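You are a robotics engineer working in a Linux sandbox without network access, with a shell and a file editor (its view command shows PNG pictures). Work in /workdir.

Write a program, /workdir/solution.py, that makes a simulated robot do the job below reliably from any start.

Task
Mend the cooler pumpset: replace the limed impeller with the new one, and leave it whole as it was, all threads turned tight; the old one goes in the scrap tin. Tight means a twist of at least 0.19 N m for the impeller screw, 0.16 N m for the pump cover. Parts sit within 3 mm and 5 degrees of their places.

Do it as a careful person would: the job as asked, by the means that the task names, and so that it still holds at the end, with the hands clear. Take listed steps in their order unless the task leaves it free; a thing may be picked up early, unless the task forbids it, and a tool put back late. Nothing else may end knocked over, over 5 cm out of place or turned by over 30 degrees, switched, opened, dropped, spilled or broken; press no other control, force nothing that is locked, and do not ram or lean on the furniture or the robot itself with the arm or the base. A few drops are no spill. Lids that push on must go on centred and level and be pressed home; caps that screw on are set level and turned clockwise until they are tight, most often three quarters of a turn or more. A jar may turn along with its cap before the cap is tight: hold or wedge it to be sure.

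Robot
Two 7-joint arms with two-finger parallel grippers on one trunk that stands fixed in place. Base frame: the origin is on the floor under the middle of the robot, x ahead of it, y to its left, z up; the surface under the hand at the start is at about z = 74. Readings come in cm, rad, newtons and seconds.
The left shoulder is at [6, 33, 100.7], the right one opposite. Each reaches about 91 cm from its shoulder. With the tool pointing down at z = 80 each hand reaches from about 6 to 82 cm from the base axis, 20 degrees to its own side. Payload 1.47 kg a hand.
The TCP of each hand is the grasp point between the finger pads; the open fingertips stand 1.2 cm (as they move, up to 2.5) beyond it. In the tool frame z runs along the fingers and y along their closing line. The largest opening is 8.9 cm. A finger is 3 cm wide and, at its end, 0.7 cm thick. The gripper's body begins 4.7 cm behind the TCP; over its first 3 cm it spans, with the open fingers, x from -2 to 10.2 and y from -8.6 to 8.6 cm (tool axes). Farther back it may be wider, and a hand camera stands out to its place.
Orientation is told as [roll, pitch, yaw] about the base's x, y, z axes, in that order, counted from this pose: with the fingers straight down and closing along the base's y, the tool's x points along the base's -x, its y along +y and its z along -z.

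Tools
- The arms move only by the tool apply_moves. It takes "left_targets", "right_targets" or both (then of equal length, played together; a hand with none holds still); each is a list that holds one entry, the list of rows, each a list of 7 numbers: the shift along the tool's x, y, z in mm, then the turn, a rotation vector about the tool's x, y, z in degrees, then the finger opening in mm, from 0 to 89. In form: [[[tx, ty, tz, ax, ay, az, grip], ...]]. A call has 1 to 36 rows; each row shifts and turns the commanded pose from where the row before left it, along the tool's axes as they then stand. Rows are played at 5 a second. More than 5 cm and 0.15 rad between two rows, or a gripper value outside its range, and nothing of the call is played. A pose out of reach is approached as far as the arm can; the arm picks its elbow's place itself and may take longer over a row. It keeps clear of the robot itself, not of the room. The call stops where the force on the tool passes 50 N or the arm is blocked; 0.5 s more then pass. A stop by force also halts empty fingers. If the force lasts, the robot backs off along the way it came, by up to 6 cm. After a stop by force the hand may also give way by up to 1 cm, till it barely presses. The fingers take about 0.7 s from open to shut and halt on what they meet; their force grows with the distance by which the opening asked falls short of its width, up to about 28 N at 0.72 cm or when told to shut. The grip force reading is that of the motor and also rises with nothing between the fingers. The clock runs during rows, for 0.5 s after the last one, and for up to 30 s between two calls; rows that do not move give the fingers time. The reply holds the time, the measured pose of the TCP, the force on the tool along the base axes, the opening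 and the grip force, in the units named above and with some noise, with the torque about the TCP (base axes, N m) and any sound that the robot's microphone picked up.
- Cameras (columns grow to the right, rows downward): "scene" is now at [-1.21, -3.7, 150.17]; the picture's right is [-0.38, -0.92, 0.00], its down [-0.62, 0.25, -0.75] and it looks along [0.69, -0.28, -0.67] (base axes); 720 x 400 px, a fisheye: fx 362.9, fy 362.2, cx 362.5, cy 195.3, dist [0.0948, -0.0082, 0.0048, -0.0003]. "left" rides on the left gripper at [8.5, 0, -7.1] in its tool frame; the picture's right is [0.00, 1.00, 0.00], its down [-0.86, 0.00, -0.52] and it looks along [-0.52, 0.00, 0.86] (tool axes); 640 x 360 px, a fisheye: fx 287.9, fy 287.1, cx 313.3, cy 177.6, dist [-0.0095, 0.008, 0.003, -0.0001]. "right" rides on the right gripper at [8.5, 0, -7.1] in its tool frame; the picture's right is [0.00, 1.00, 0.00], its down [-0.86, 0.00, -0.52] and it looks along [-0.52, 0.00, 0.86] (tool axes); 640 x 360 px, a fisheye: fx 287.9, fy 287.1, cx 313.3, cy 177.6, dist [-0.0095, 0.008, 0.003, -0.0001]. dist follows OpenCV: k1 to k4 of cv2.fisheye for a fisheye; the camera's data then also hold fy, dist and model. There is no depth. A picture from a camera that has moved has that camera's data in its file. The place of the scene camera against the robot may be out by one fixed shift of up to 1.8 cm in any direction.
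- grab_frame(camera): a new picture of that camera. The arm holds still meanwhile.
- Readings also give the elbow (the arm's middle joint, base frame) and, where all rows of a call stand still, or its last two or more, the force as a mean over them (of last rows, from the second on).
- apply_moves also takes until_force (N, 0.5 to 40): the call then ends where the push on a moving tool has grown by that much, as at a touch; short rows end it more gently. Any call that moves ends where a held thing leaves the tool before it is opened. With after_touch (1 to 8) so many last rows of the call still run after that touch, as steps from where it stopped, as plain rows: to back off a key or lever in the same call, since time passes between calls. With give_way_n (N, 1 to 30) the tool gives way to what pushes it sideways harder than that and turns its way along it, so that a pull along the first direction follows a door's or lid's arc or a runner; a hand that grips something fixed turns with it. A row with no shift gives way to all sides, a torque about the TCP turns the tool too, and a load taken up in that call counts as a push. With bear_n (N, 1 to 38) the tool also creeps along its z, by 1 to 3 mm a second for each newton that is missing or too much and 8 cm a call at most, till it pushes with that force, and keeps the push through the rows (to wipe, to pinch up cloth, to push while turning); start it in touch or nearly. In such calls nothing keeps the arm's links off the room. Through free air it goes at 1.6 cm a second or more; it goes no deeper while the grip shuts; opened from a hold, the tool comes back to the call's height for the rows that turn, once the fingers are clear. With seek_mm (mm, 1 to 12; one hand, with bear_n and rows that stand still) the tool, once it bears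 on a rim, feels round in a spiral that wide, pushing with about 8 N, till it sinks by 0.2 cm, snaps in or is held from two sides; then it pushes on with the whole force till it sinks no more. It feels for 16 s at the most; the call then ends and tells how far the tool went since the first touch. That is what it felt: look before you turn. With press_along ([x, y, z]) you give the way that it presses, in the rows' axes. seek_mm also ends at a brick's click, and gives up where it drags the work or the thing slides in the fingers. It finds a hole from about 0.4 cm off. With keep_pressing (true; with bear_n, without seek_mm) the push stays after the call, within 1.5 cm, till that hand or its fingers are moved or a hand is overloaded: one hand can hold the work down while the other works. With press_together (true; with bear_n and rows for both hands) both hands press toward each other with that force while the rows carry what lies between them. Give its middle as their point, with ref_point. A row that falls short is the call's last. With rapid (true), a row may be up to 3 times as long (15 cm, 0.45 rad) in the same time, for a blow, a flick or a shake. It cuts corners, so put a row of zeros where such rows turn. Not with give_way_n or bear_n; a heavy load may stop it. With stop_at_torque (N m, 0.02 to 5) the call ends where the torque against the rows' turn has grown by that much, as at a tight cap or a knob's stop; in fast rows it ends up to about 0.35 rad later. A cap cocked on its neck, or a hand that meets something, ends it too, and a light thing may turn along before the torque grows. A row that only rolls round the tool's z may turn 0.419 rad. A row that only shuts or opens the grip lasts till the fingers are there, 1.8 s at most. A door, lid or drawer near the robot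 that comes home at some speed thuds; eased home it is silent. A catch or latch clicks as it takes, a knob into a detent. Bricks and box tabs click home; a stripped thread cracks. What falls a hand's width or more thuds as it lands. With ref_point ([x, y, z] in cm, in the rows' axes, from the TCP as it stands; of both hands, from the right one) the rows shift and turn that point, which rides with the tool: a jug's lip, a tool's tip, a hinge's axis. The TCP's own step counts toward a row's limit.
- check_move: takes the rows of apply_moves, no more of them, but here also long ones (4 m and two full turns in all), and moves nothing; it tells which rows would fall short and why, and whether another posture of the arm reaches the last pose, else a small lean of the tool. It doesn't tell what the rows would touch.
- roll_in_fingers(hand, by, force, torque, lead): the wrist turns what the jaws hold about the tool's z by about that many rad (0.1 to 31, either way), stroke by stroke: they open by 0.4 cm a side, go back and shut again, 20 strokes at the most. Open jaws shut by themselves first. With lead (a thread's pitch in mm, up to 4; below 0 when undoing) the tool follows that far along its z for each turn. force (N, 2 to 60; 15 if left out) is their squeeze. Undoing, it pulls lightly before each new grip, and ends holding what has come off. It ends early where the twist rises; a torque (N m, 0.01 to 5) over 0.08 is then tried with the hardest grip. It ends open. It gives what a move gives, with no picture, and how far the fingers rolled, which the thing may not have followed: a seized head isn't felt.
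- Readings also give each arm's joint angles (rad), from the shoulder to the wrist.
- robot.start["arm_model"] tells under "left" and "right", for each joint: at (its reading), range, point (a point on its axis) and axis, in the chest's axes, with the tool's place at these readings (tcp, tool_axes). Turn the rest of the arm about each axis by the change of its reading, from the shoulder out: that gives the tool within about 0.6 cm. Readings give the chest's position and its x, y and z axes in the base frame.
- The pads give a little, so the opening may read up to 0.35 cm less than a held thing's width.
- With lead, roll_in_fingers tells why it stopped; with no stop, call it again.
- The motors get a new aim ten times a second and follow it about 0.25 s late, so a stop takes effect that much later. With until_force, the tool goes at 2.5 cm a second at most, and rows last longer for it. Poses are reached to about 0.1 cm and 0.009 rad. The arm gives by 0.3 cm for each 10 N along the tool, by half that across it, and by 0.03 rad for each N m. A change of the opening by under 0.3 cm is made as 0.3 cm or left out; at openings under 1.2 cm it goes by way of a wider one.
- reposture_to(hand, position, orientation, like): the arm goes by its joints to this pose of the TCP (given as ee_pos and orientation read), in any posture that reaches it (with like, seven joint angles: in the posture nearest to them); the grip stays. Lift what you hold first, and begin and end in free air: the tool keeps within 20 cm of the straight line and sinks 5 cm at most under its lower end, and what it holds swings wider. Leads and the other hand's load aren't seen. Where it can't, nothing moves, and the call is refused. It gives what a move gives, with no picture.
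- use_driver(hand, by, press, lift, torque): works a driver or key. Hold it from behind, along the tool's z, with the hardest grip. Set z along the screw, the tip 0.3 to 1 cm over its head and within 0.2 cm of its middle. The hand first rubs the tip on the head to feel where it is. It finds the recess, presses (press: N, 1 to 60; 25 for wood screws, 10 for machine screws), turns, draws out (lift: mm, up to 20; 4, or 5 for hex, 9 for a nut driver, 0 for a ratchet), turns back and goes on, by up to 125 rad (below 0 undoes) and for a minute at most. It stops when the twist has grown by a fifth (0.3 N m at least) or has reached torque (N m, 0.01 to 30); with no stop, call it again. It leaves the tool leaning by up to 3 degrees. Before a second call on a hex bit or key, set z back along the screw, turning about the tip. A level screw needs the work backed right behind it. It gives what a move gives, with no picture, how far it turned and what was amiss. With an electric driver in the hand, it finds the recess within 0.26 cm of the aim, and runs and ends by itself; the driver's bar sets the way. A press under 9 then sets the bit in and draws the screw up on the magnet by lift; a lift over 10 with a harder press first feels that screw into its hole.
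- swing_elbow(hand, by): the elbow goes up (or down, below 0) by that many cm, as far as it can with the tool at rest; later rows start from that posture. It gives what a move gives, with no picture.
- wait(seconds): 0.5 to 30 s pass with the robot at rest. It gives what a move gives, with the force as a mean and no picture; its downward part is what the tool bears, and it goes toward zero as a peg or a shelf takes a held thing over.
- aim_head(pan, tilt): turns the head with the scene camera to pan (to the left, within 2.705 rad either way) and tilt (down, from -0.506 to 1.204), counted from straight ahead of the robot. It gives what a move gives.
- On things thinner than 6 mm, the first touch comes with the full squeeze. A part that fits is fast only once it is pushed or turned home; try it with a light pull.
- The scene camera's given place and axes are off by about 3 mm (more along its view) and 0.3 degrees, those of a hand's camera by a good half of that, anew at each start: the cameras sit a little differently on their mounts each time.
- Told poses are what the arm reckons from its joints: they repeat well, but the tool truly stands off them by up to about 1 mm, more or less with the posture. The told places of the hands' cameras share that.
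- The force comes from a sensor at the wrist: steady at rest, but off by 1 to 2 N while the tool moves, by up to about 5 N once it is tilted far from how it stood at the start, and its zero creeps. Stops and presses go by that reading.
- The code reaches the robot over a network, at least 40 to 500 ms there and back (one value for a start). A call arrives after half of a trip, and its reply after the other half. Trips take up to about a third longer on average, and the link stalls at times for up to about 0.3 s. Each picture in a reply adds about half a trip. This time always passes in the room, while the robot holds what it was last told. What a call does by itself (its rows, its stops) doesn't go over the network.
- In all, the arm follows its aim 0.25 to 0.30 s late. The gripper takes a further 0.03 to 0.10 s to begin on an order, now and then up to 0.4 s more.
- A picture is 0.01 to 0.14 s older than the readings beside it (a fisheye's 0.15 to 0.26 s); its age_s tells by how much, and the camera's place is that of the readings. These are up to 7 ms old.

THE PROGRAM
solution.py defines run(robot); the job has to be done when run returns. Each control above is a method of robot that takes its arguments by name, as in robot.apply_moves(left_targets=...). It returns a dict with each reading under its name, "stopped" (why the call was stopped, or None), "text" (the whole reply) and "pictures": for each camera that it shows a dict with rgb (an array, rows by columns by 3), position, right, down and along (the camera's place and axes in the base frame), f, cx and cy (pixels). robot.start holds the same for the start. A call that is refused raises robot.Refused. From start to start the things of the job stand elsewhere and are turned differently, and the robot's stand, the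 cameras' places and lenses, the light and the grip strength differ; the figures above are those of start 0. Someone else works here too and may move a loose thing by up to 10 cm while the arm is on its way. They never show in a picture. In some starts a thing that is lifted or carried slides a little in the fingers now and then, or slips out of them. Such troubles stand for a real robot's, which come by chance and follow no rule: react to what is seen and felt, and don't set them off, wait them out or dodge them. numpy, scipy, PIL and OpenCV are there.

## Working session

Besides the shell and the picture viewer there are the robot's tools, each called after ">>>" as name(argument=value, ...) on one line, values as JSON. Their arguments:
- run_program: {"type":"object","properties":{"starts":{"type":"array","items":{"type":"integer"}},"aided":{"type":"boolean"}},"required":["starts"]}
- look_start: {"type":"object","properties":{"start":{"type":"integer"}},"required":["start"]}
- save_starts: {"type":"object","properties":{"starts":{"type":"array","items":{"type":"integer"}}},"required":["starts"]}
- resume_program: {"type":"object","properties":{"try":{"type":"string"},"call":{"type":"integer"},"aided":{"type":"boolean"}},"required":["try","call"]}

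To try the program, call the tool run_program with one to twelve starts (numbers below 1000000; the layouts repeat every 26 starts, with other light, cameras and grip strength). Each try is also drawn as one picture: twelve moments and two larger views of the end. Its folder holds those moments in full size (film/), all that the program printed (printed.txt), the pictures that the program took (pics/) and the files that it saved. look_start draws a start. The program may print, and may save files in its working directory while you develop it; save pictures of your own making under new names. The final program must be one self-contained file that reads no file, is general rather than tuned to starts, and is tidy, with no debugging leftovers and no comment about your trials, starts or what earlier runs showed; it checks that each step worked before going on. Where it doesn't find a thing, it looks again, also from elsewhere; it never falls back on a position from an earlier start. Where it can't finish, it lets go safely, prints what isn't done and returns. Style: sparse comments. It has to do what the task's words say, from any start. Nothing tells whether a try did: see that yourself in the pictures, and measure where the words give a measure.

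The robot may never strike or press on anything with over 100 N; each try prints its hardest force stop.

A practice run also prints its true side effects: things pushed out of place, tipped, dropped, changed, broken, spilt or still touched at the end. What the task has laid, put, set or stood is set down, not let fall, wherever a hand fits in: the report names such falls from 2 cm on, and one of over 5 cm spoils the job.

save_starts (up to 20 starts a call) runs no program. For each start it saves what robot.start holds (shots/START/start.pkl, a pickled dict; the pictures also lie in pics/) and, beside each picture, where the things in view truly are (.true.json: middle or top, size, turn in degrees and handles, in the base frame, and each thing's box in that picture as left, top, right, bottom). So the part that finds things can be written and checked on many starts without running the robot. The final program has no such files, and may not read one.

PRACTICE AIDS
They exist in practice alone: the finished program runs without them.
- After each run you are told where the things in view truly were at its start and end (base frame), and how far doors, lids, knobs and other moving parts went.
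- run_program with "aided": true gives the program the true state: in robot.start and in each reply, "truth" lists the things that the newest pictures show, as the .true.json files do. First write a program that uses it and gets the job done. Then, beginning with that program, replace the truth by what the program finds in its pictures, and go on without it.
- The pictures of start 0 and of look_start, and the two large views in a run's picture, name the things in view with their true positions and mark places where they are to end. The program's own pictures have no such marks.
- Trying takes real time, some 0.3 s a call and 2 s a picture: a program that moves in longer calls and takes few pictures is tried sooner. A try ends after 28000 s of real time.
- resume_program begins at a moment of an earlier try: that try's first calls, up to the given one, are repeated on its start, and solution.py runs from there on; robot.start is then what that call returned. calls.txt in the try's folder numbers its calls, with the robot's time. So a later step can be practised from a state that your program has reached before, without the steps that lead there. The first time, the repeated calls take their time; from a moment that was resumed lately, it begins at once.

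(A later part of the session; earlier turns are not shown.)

View /workdir/v/sc0.png

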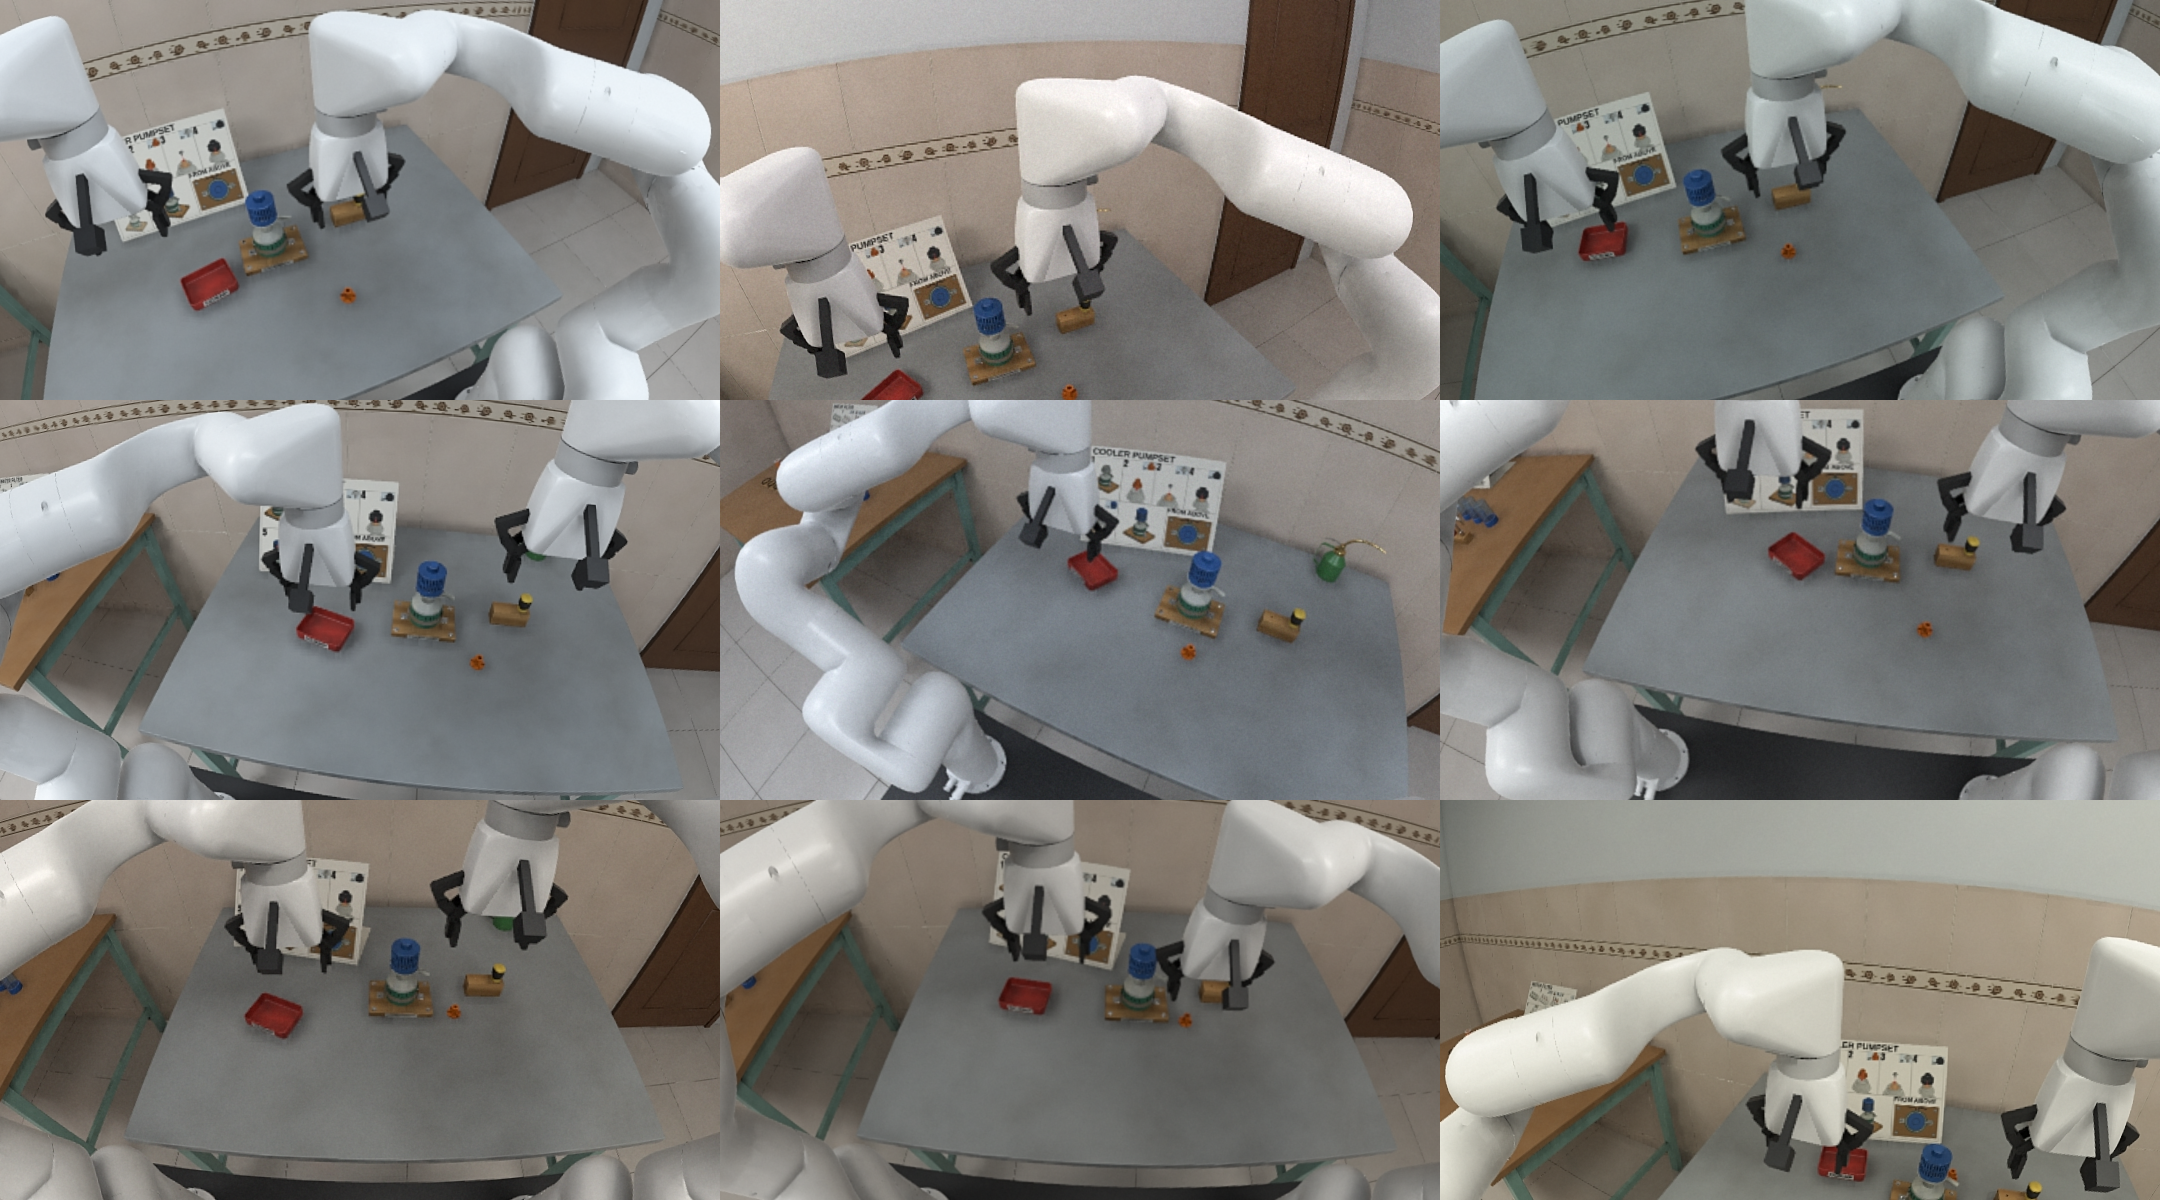

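View /workdir/v/sc1.png

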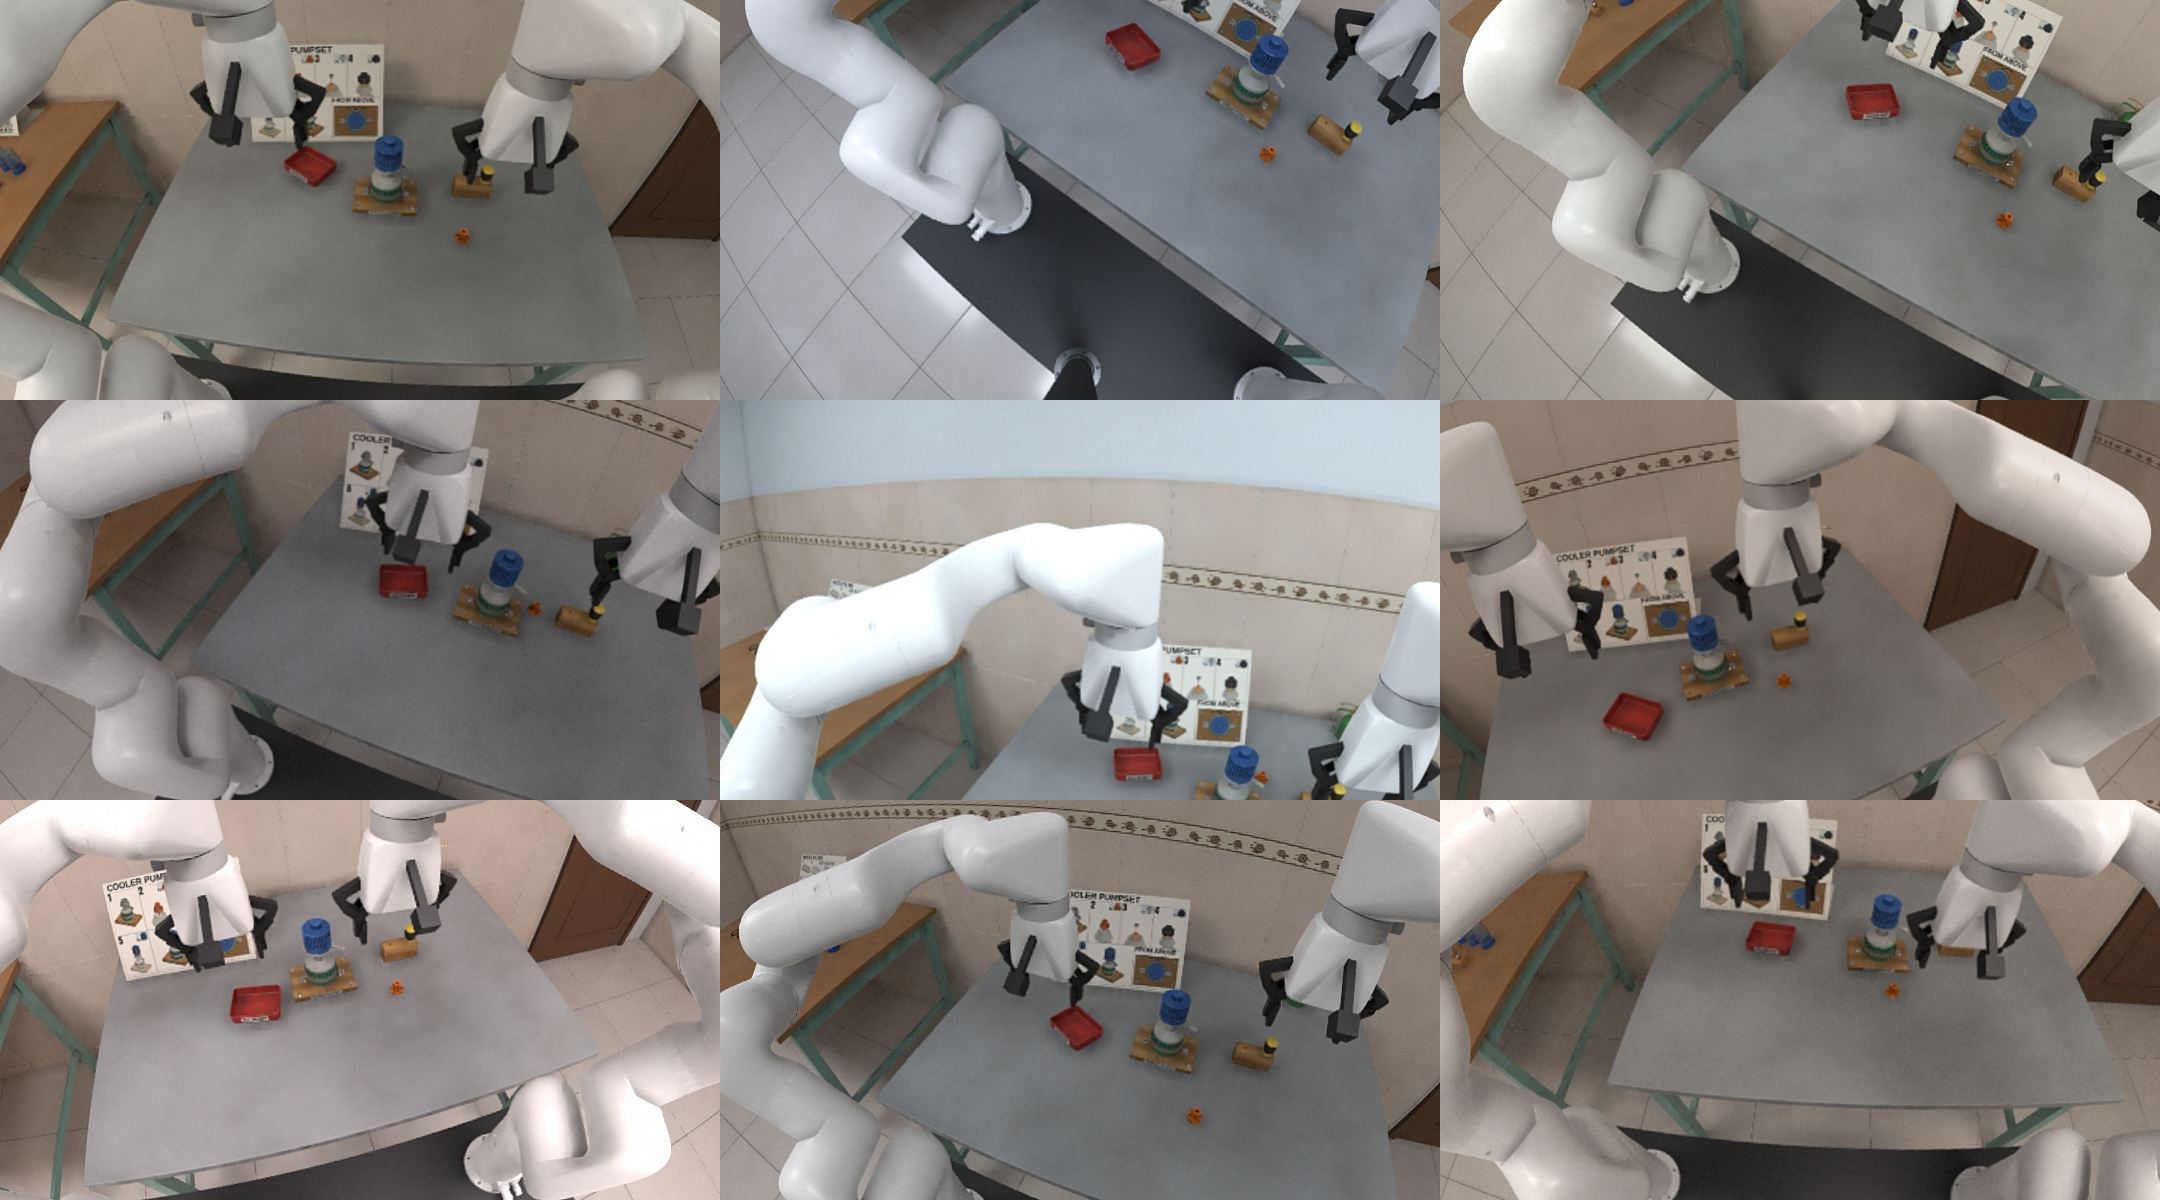

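```bash
cd /workdir; cat > lib0.py <<'E'
import numpy as np, cv2, json, pickle
from scipy.spatial.transform import Rotation as Rot

R0 = np.diag([-1.0, 1.0, -1.0])

def rpy(r, p, y):
    return Rot.from_euler('xyz', [r, p, y]).as_matrix() @ R0

def down(yaw_deg=0.0, pitch_deg=0.0, roll_deg=0.0):
    return rpy(np.radians(roll_deg), np.radians(pitch_deg), np.radians(yaw_deg))

class Bot:
    def __init__(s, robot):
        s.r = robot
        s.last = robot.start
        s.grip = {h: min(89.0, robot.start[h + '_grip_width'] * 10) for h in ('left', 'right')}
        s.n = 0
    def pose(s, h):
        return np.array(s.last[h + '_ee_pos'], float), rpy(*s.last[h + '_orientation'])
    def call(s, name, quiet=False, **kw):
        rep = getattr(s.r, name)(**kw)
        s.n += 1
        if 'left_ee_pos' in rep: s.last = rep
        return rep
    def show(s, h, tag=''):
        l = s.last
        print(s.n, tag, 't', l['clock'], l[h + '_ee_pos'], np.round(np.degrees(l[h + '_orientation']), 2), 'F', l[h + '_force'], 'T', l[h + '_torque'], 'w', l[h + '_grip_width'], l[h + '_finger_force'], 'stop', l['stopped'])
    def rows(s, h, p1, R1, step=3.0, rstep=0.12, grip=None):
        p0, Ra = s.pose(h)
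        rv = Rot.from_matrix(Ra.T @ R1).as_rotvec()
        n = int(max(1, np.ceil(np.linalg.norm(p1 - p0) / step), np.ceil(np.linalg.norm(rv) / rstep)))
        g = s.grip[h] if grip is None else grip
        out = []
        for i in range(n):
            Ri = Ra @ Rot.from_rotvec(rv * i / n).as_matrix()
            out.append([*(Ri.T @ (p1 - p0) * 10 / n), *np.degrees(rv / n), g])
        return [[float(v) for v in r] for r in out]
    def go(s, h, p, R=None, step=3.0, grip=None, **kw):
        p = np.array(p, float)
        R = s.pose(h)[1] if R is None else R
        rows = s.rows(h, p, R, step, grip=grip)
        if grip is not None: s.grip[h] = grip
        for i in range(0, len(rows), 36):
            rep = s.call('apply_moves', **{h + '_targets': [rows[i:i + 36]]}, **kw)
            if rep['stopped']: break
        return rep
    def hand(s, h, g, n=1):
        s.grip[h] = g
        return s.call('apply_moves', **{h + '_targets': [[[0, 0, 0, 0, 0, 0, g]] * n]})
    def pic(s, cam):
        return s.call('grab_frame', camera=cam)['pictures'][cam]
E
cat > main1.py <<'E'

def run(robot):
    b = Bot(robot)
    print(robot.start.get('truth'))
    rep = b.go('left', [55, 20, 105], down(0, -35)); b.show('left'); print(rep['text']); print(rep.keys(), rep['pictures'].keys())
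    rep = b.call('grab_frame', camera='left'); print(rep.keys(), rep['text'], rep.get('truth'))
    b.go('left', [70, 20, 96], down(0, -40)); b.show('left'); b.pic('left')
    b.go('left', [76, 26, 93], down(0, -40)); b.show('left'); b.pic('left')
    b.go('left', [76, 14, 93], down(0, -40)); b.show('left'); b.pic('left')
    b.go('left', [50, 30, 110], down(0)); b.show('left')
    b.go('right', [60, -5, 105], down(0)); b.show('right'); b.pic('right')
    b.go('right', [65, -5, 100], down(0)); b.show('right'); b.pic('right')
    b.go('right', [55, -5, 100], down(0, -50)); b.show('right'); b.pic('right')
    b.go('right', [57, -5, 88], down(0, -58)); b.show('right'); b.pic('right')
    b.go('right', [52, -28, 90], down(0, -30)); b.show('right'); b.pic('right')
    b.go('right', [60, -28, 90], down(0, 0)); b.show('right'); b.pic('right')
    b.go('right', [43.8, -19, 82], down(0, 0)); b.show('right'); b.pic('right')
    b.go('right', [43.8, -19, 82], down(0, 25)); b.show('right'); b.pic('right')
    b.go('right', [43.8, -19, 95], down(0, 0)); b.show('right')
E
cat lib0.py main1.py > solution.py
```

```text
(no output)
```

>>> run_program(starts=[0], aided=true)

```text
start 0: the program ran to its end; ended at 34 s after 26 calls; force stops 0; side effects: none; picture: runs/003_start0/film.png
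truly, at the start (base frame, cm): new impeller middle [43.8, -19.0, 75.4], turned -116.0 degrees; pump cover middle [65.0, -5.0, 90.6], turned -90.0 degrees; pump strainer middle [65.0, -5.0, 91.3], turned -90.0 degrees; kpump scrap top [58.8, 13.2, 74.4], turned -75.0 degrees
truly, at the end (base frame, cm): new impeller middle [43.8, -19.0, 75.4], turned -116.0 degrees; pump cover middle [65.0, -5.0, 90.6], turned -90.0 degrees; pump strainer middle [65.0, -5.0, 91.3], turned -90.0 degrees; kpump scrap top [58.8, 13.2, 74.4], turned -75.0 degrees; stubby screwdriver middle [69.0, -31.6, 79.5], turned 90.0 degrees; scrap tin middle [58.8, 13.2, 75.6], turned -75.0 degrees
eft_joint angles', 'left_elbow', 'right_ee_pos', 'right_orientation', 'right_force', 'right_torque', 'right_grip_width', 'right_finger_force', 'right_joint angles', 'right_elbow', "left joints allow a turn about the tool's z of", 'chest position', 'chest axes', 'head pan, tilt', 'truth', 'pictures']) dict_keys([])
dict_keys(['stopped', 'text', 'taken', 'truth', 'pictures']) taken [{'name': 'new impeller', 'centre': [43.8, -19.0, 75.4], 'size': [3.7, 3.7, 2.8], 'yaw': -116.0, 'tilt': 0, 'foot_top_z': [74.0, 76.8]}, {'name': 'pump cover', 'centre': [65.0, -5.0, 90.6], 'size': [5.6, 5.6, 3.8], 'yaw': -90.0, 'tilt': 0, 'foot_top_z': [88.7, 92.5]}, {'name': 'pump strainer', 'centre': [65.0, -5.0, 91.3], 'size': [6.9, 6.9, 7.6], 'yaw': -90.0, 'tilt': 0, 'foot_top_z': [87.5, 95.1]}, {'name': 'kpump scrap', 'top': [58.8, 13.2, 74.4], 'size': [12.4, 9.4], 'yaw': -75.0}, {'name': 'scrap tin', 'centre': [58.8, 13.2, 75.6], 'size': [13.0, 10.0, 3.2], 'yaw': -75.0, 'tilt': 0, 'foot_top_z': [74.0, 77.2]}]
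3  t 4.6 [70.12, 20.08, 96.09] [  0.11 -40.22   0.11] F [0.5, -0.3, 0.4] T [0.03, 0.05, 0.03] w 8.88 0.0 stop None
5  t 6.9 [75.93, 25.92, 93.09] [  0.11 -40.34   0.11] F [0.2, -0.6, 0.7] T [0.07, 0.07, 0.05] w 8.88 0.0 stop None
7  t 8.6 [75.97, 14.16, 93.02] [  0.11 -40.11  -0.17] F [0.3, -0.1, 1.0] T [0.05, 0.09, 0.03] w 8.88 0.1 stop None
9  t 12.1 [50.02, 29.97, 109.94] [ 0.   0.  -0.4] F [0.1, 0.1, 0.0] T [0.01, 0.01, 0.0] w 8.88 0.2 stop None
10  t 14.8 [60.0, -5.04, 104.99] [0.   0.11 0.11] F [-0.2, 0.0, 0.3] T [0.0, -0.03, 0.0] w 8.88 0.0 stop None
12  t 16.4 [64.99, -4.98, 100.02] [0.   0.11 0.11] F [-0.2, 0.1, 0.2] T [-0.02, -0.02, 0.0] w 8.88 0.0 stop None
14  t 19.1 [55.0, -5.01, 99.99] [  0.   -50.31  -0.4 ] F [2.9, 2.2, -0.1] T [-0.2, 0.22, -0.27] w 8.88 0.1 stop None
16  t 21.1 [56.96, -5.01, 87.98] [  0.   -57.81   0.11] F [3.0, 2.4, -0.1] T [-0.18, 0.2, -0.32] w 8.88 0.0 stop None
18  t 24.4 [52.13, -27.91, 89.98] [  0.   -30.02   0.17] F [1.4, 1.0, 0.0] T [-0.13, 0.15, -0.09] w 8.88 0.0 stop None
20  t 27.1 [59.92, -28.07, 90.05] [-0.11  0.    0.  ] F [-0.2, 0.0, -0.1] T [0.0, -0.02, 0.0] w 8.88 0.0 stop None
22  t 29.4 [43.82, -18.98, 81.97] [-0.17 -0.06 -0.06] F [0.0, -0.1, 0.3] T [0.02, 0.01, 0.0] w 8.88 0.0 stop None
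24  t 31.4 [43.76, -18.99, 82.03] [ 0.29 25.32  0.  ] F [-0.6, -1.0, -0.3] T [0.13, -0.05, -0.07] w 8.88 0.1 stop None
26  t 34.1 [43.8, -18.9, 94.99] [ 0.   -0.29  0.  ] F [-0.1, -0.1, 0.0] T [0.02, -0.02, 0.0] w 8.88 0.0 stop None
```

```bash
cd /workdir; ls runs/003_start0 runs/003_start0/pics; head -c 3000 runs/003_start0/printed.txt; cat runs/003_start0/calls.txt | head
```

```text
runs/003_start0:
calls.txt
film
film.png
pics
printed.txt
solution.py

runs/003_start0/pics:
000_left.json
000_left.png
000_right.json
000_right.png
000_scene.json
000_scene.png
002_left.json
002_left.png
004_left.json
004_left.png
007_left.json
007_left.png
009_left.json
009_left.png
013_right.json
013_right.png
015_right.json
015_right.png
018_right.json
018_right.png
020_right.json
020_right.png
023_right.json
023_right.png
025_right.json
025_right.png
028_right.json
028_right.png
030_right.json
030_right.png
[{'name': 'new impeller', 'centre': [43.8, -19.0, 75.4], 'size': [3.7, 3.7, 2.8], 'yaw': -116.0, 'tilt': 0, 'foot_top_z': [74.0, 76.8]}, {'name': 'pump cover', 'centre': [65.0, -5.0, 90.6], 'size': [5.6, 5.6, 3.8], 'yaw': -90.0, 'tilt': 0, 'foot_top_z': [88.7, 92.5]}, {'name': 'pump strainer', 'centre': [65.0, -5.0, 91.3], 'size': [6.9, 6.9, 7.6], 'yaw': -90.0, 'tilt': 0, 'foot_top_z': [87.5, 95.1]}, {'name': 'kpump scrap', 'top': [58.8, 13.2, 74.4], 'size': [12.4, 9.4], 'yaw': -75.0}]
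1  t 2.4 [55.04, 19.98, 105.07] [ -0.11 -34.61   0.  ] F [0.0, -0.2, 0.3] T [0.03, 0.02, 0.02] w 8.88 0.1 stop None
clock: 2.4
left_ee_pos: [55.04, 19.98, 105.07]
left_orientation: [-0.002, -0.604, 0.0]
left_force: [0.0, -0.2, 0.3]
left_torque: [0.03, 0.02, 0.02]
left_grip_width: 8.88
left_finger_force: 0.1
left_joint angles: [0.742, -0.302, -0.412, 2.306, -0.545, 0.592, -2.454]
left_elbow: [4.41, 37.29, 130.1]
right_ee_pos: [35.16, -17.24, 112.39]
right_orientation: [0.0, 0.0, 0.002]
right_force: [-0.2, 0.0, 0.1]
right_torque: [0.0, -0.03, -0.01]
right_grip_width: 8.88
right_finger_force: 0.1
right_joint angles: [1.08, -0.531, -0.407, 2.033, -0.202, 1.602, -2.426]
right_elbow: [2.8, -43.41, 128.4]
left joints allow a turn about the tool's z of: [0.698, -6.283]
chest position: [0.01, 0.0, 100.7]
chest axes: [[1.0, 0.0, 0.0], [0.0, 1.0, 0.0], [0.0, 0.0, 1.0]]
head pan, tilt: [-0.391, 0.73]
dict_keys(['stopped', 'text', 'clock', 'left_ee_pos', 'left_orientation', 'left_force', 'left_torque', 'left_grip_width', 'left_finger_force', 'left_joint angles', 'left_elbow', 'right_ee_pos', 'right_orientation', 'right_force', 'right_torque', 'right_grip_width', 'right_finger_force', 'right_joint angles', 'right_elbow', "left joints allow a turn about the tool's z of", 'chest position', 'chest axes', 'head pan, tilt', 'truth', 'pictures']) dict_keys([])
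dict_keys(['stopped', 'text', 'taken', 'truth', 'pictures']) taken [{'name': 'new impeller', 'centre': [43.8, -19.0, 75.4], 'size': [3.7, 3.7, 2.8], 'yaw': -116.0, 'tilt': 0, 'foot_top_z': [74.0, 76.8]}, {'name': 'pump cover', 'centre': [65.0, -5.0, 90.6], 'size': [5.6, 5.6, 3.8], 'yaw': -90.0, 'tilt': 0, 'foot_top_z': [88.7, 92.5]}, {'name': 'pump strainer', 'centre': [65.0, -5.0, 91.3], 'size': [6.9, 6.9, 7.6], 'yaw': -90.0, 'tilt': 0, 'foot_top_z': [87.5, 95.1]}, {'name': 'kpump scrap', 'top': [58.8, 13.2, 74.4], 'size': [12.4, 9.4], 'yaw': -75.0}, {'name': 'scrap tin', 'centre': [58.8, 13.2, 75.6], 'size': [13.0, 10.0, 3.2], 'yaw': -75.0, 'tilt': 0, 'foot_top_z': [74.0, 77.2]}]
3  t 4.6 [70.12, 20.08, 96.09] [  0.11 -40.22   0.11] F [0.5, -0.3, 0.4] T [0.03, 0.05, 0.03] w 8.88 0.0 stop None
5  t 6.9 [75.93, 25.92, 93.09] [  0.11 -40.34   0.11] F [0.2, -0.6, 0.7] T [0.07, 0.07, 0.05] w 8.88 0.0 stop None
7  t 8.6 [75.97, 14.16, 93.02] [  0.11 -40.11  -0.17] F [0.3, -0.1, 1.0] T [0.05, 0.09, 0.03] w 8.88 0.1 stop None
9  t 12.1 [50.02, 29.97, 109.94] [ 0.   0.  -0.4] F [0.1, 0.1, 0.0] T [0.01, 0.01, 0.0] w 8.88 0.2 stop None
11 2.4 s apply_moves
2 2.6 s grab_frame
3 4.6 s apply_moves
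4 4.7 s grab_frame
5 6.9 s apply_moves
6 7.0 s grab_frame
7 8.6 s apply_moves
8 8.7 s grab_frame
9 12.1 s apply_moves
10 14.8 s apply_moves
```

```bash
cd /workdir; cat > mont.py <<'E'
import sys,cv2,numpy as np
# usage: mont.py out scale cols rot(0/1) files[:x0,y0,x1,y1]...
out,sc,cols,rot=sys.argv[1],float(sys.argv[2]),int(sys.argv[3]),int(sys.argv[4])
ims=[]
for a in sys.argv[5:]:
    f,_,c=a.partition(':')
    im=cv2.imread(f)
    if c:
        x0,y0,x1,y1=map(int,c.split(',')); im=im[y0:y1,x0:x1]
    if rot: im=im[::-1,::-1]
    im=cv2.resize(im,None,fx=sc,fy=sc,interpolation=cv2.INTER_CUBIC)
    cv2.putText(im,f.split('/')[-1][:-4],(4,14),0,0.5,(0,255,255),1)
    ims.append(im)
h=max(i.shape[0] for i in ims); w=max(i.shape[1] for i in ims)
rows=-(-len(ims)//cols)
W=np.zeros((rows*h,cols*w,3),np.uint8)
for k,i in enumerate(ims): W[k//cols*h:k//cols*h+i.shape[0],k%cols*w:k%cols*w+i.shape[1]]=i
cv2.imwrite(out,W)
E
P=runs/003_start0/pics; python3 mont.py v/a.png 2.5 1 1 $P/004_left.png; python3 mont.py v/b.png 1.5 2 1 $P/013_right.png $P/015_right.png $P/018_right.png $P/020_right.png $P/023_right.png $P/025_right.png $P/028_right.png $P/030_right.png;  python3 mont.py v/c.png 3 1 1 $P/007_left.png:100,0,640,300 $P/009_left.png:100,0,640,300
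```

```text
(no output)
```

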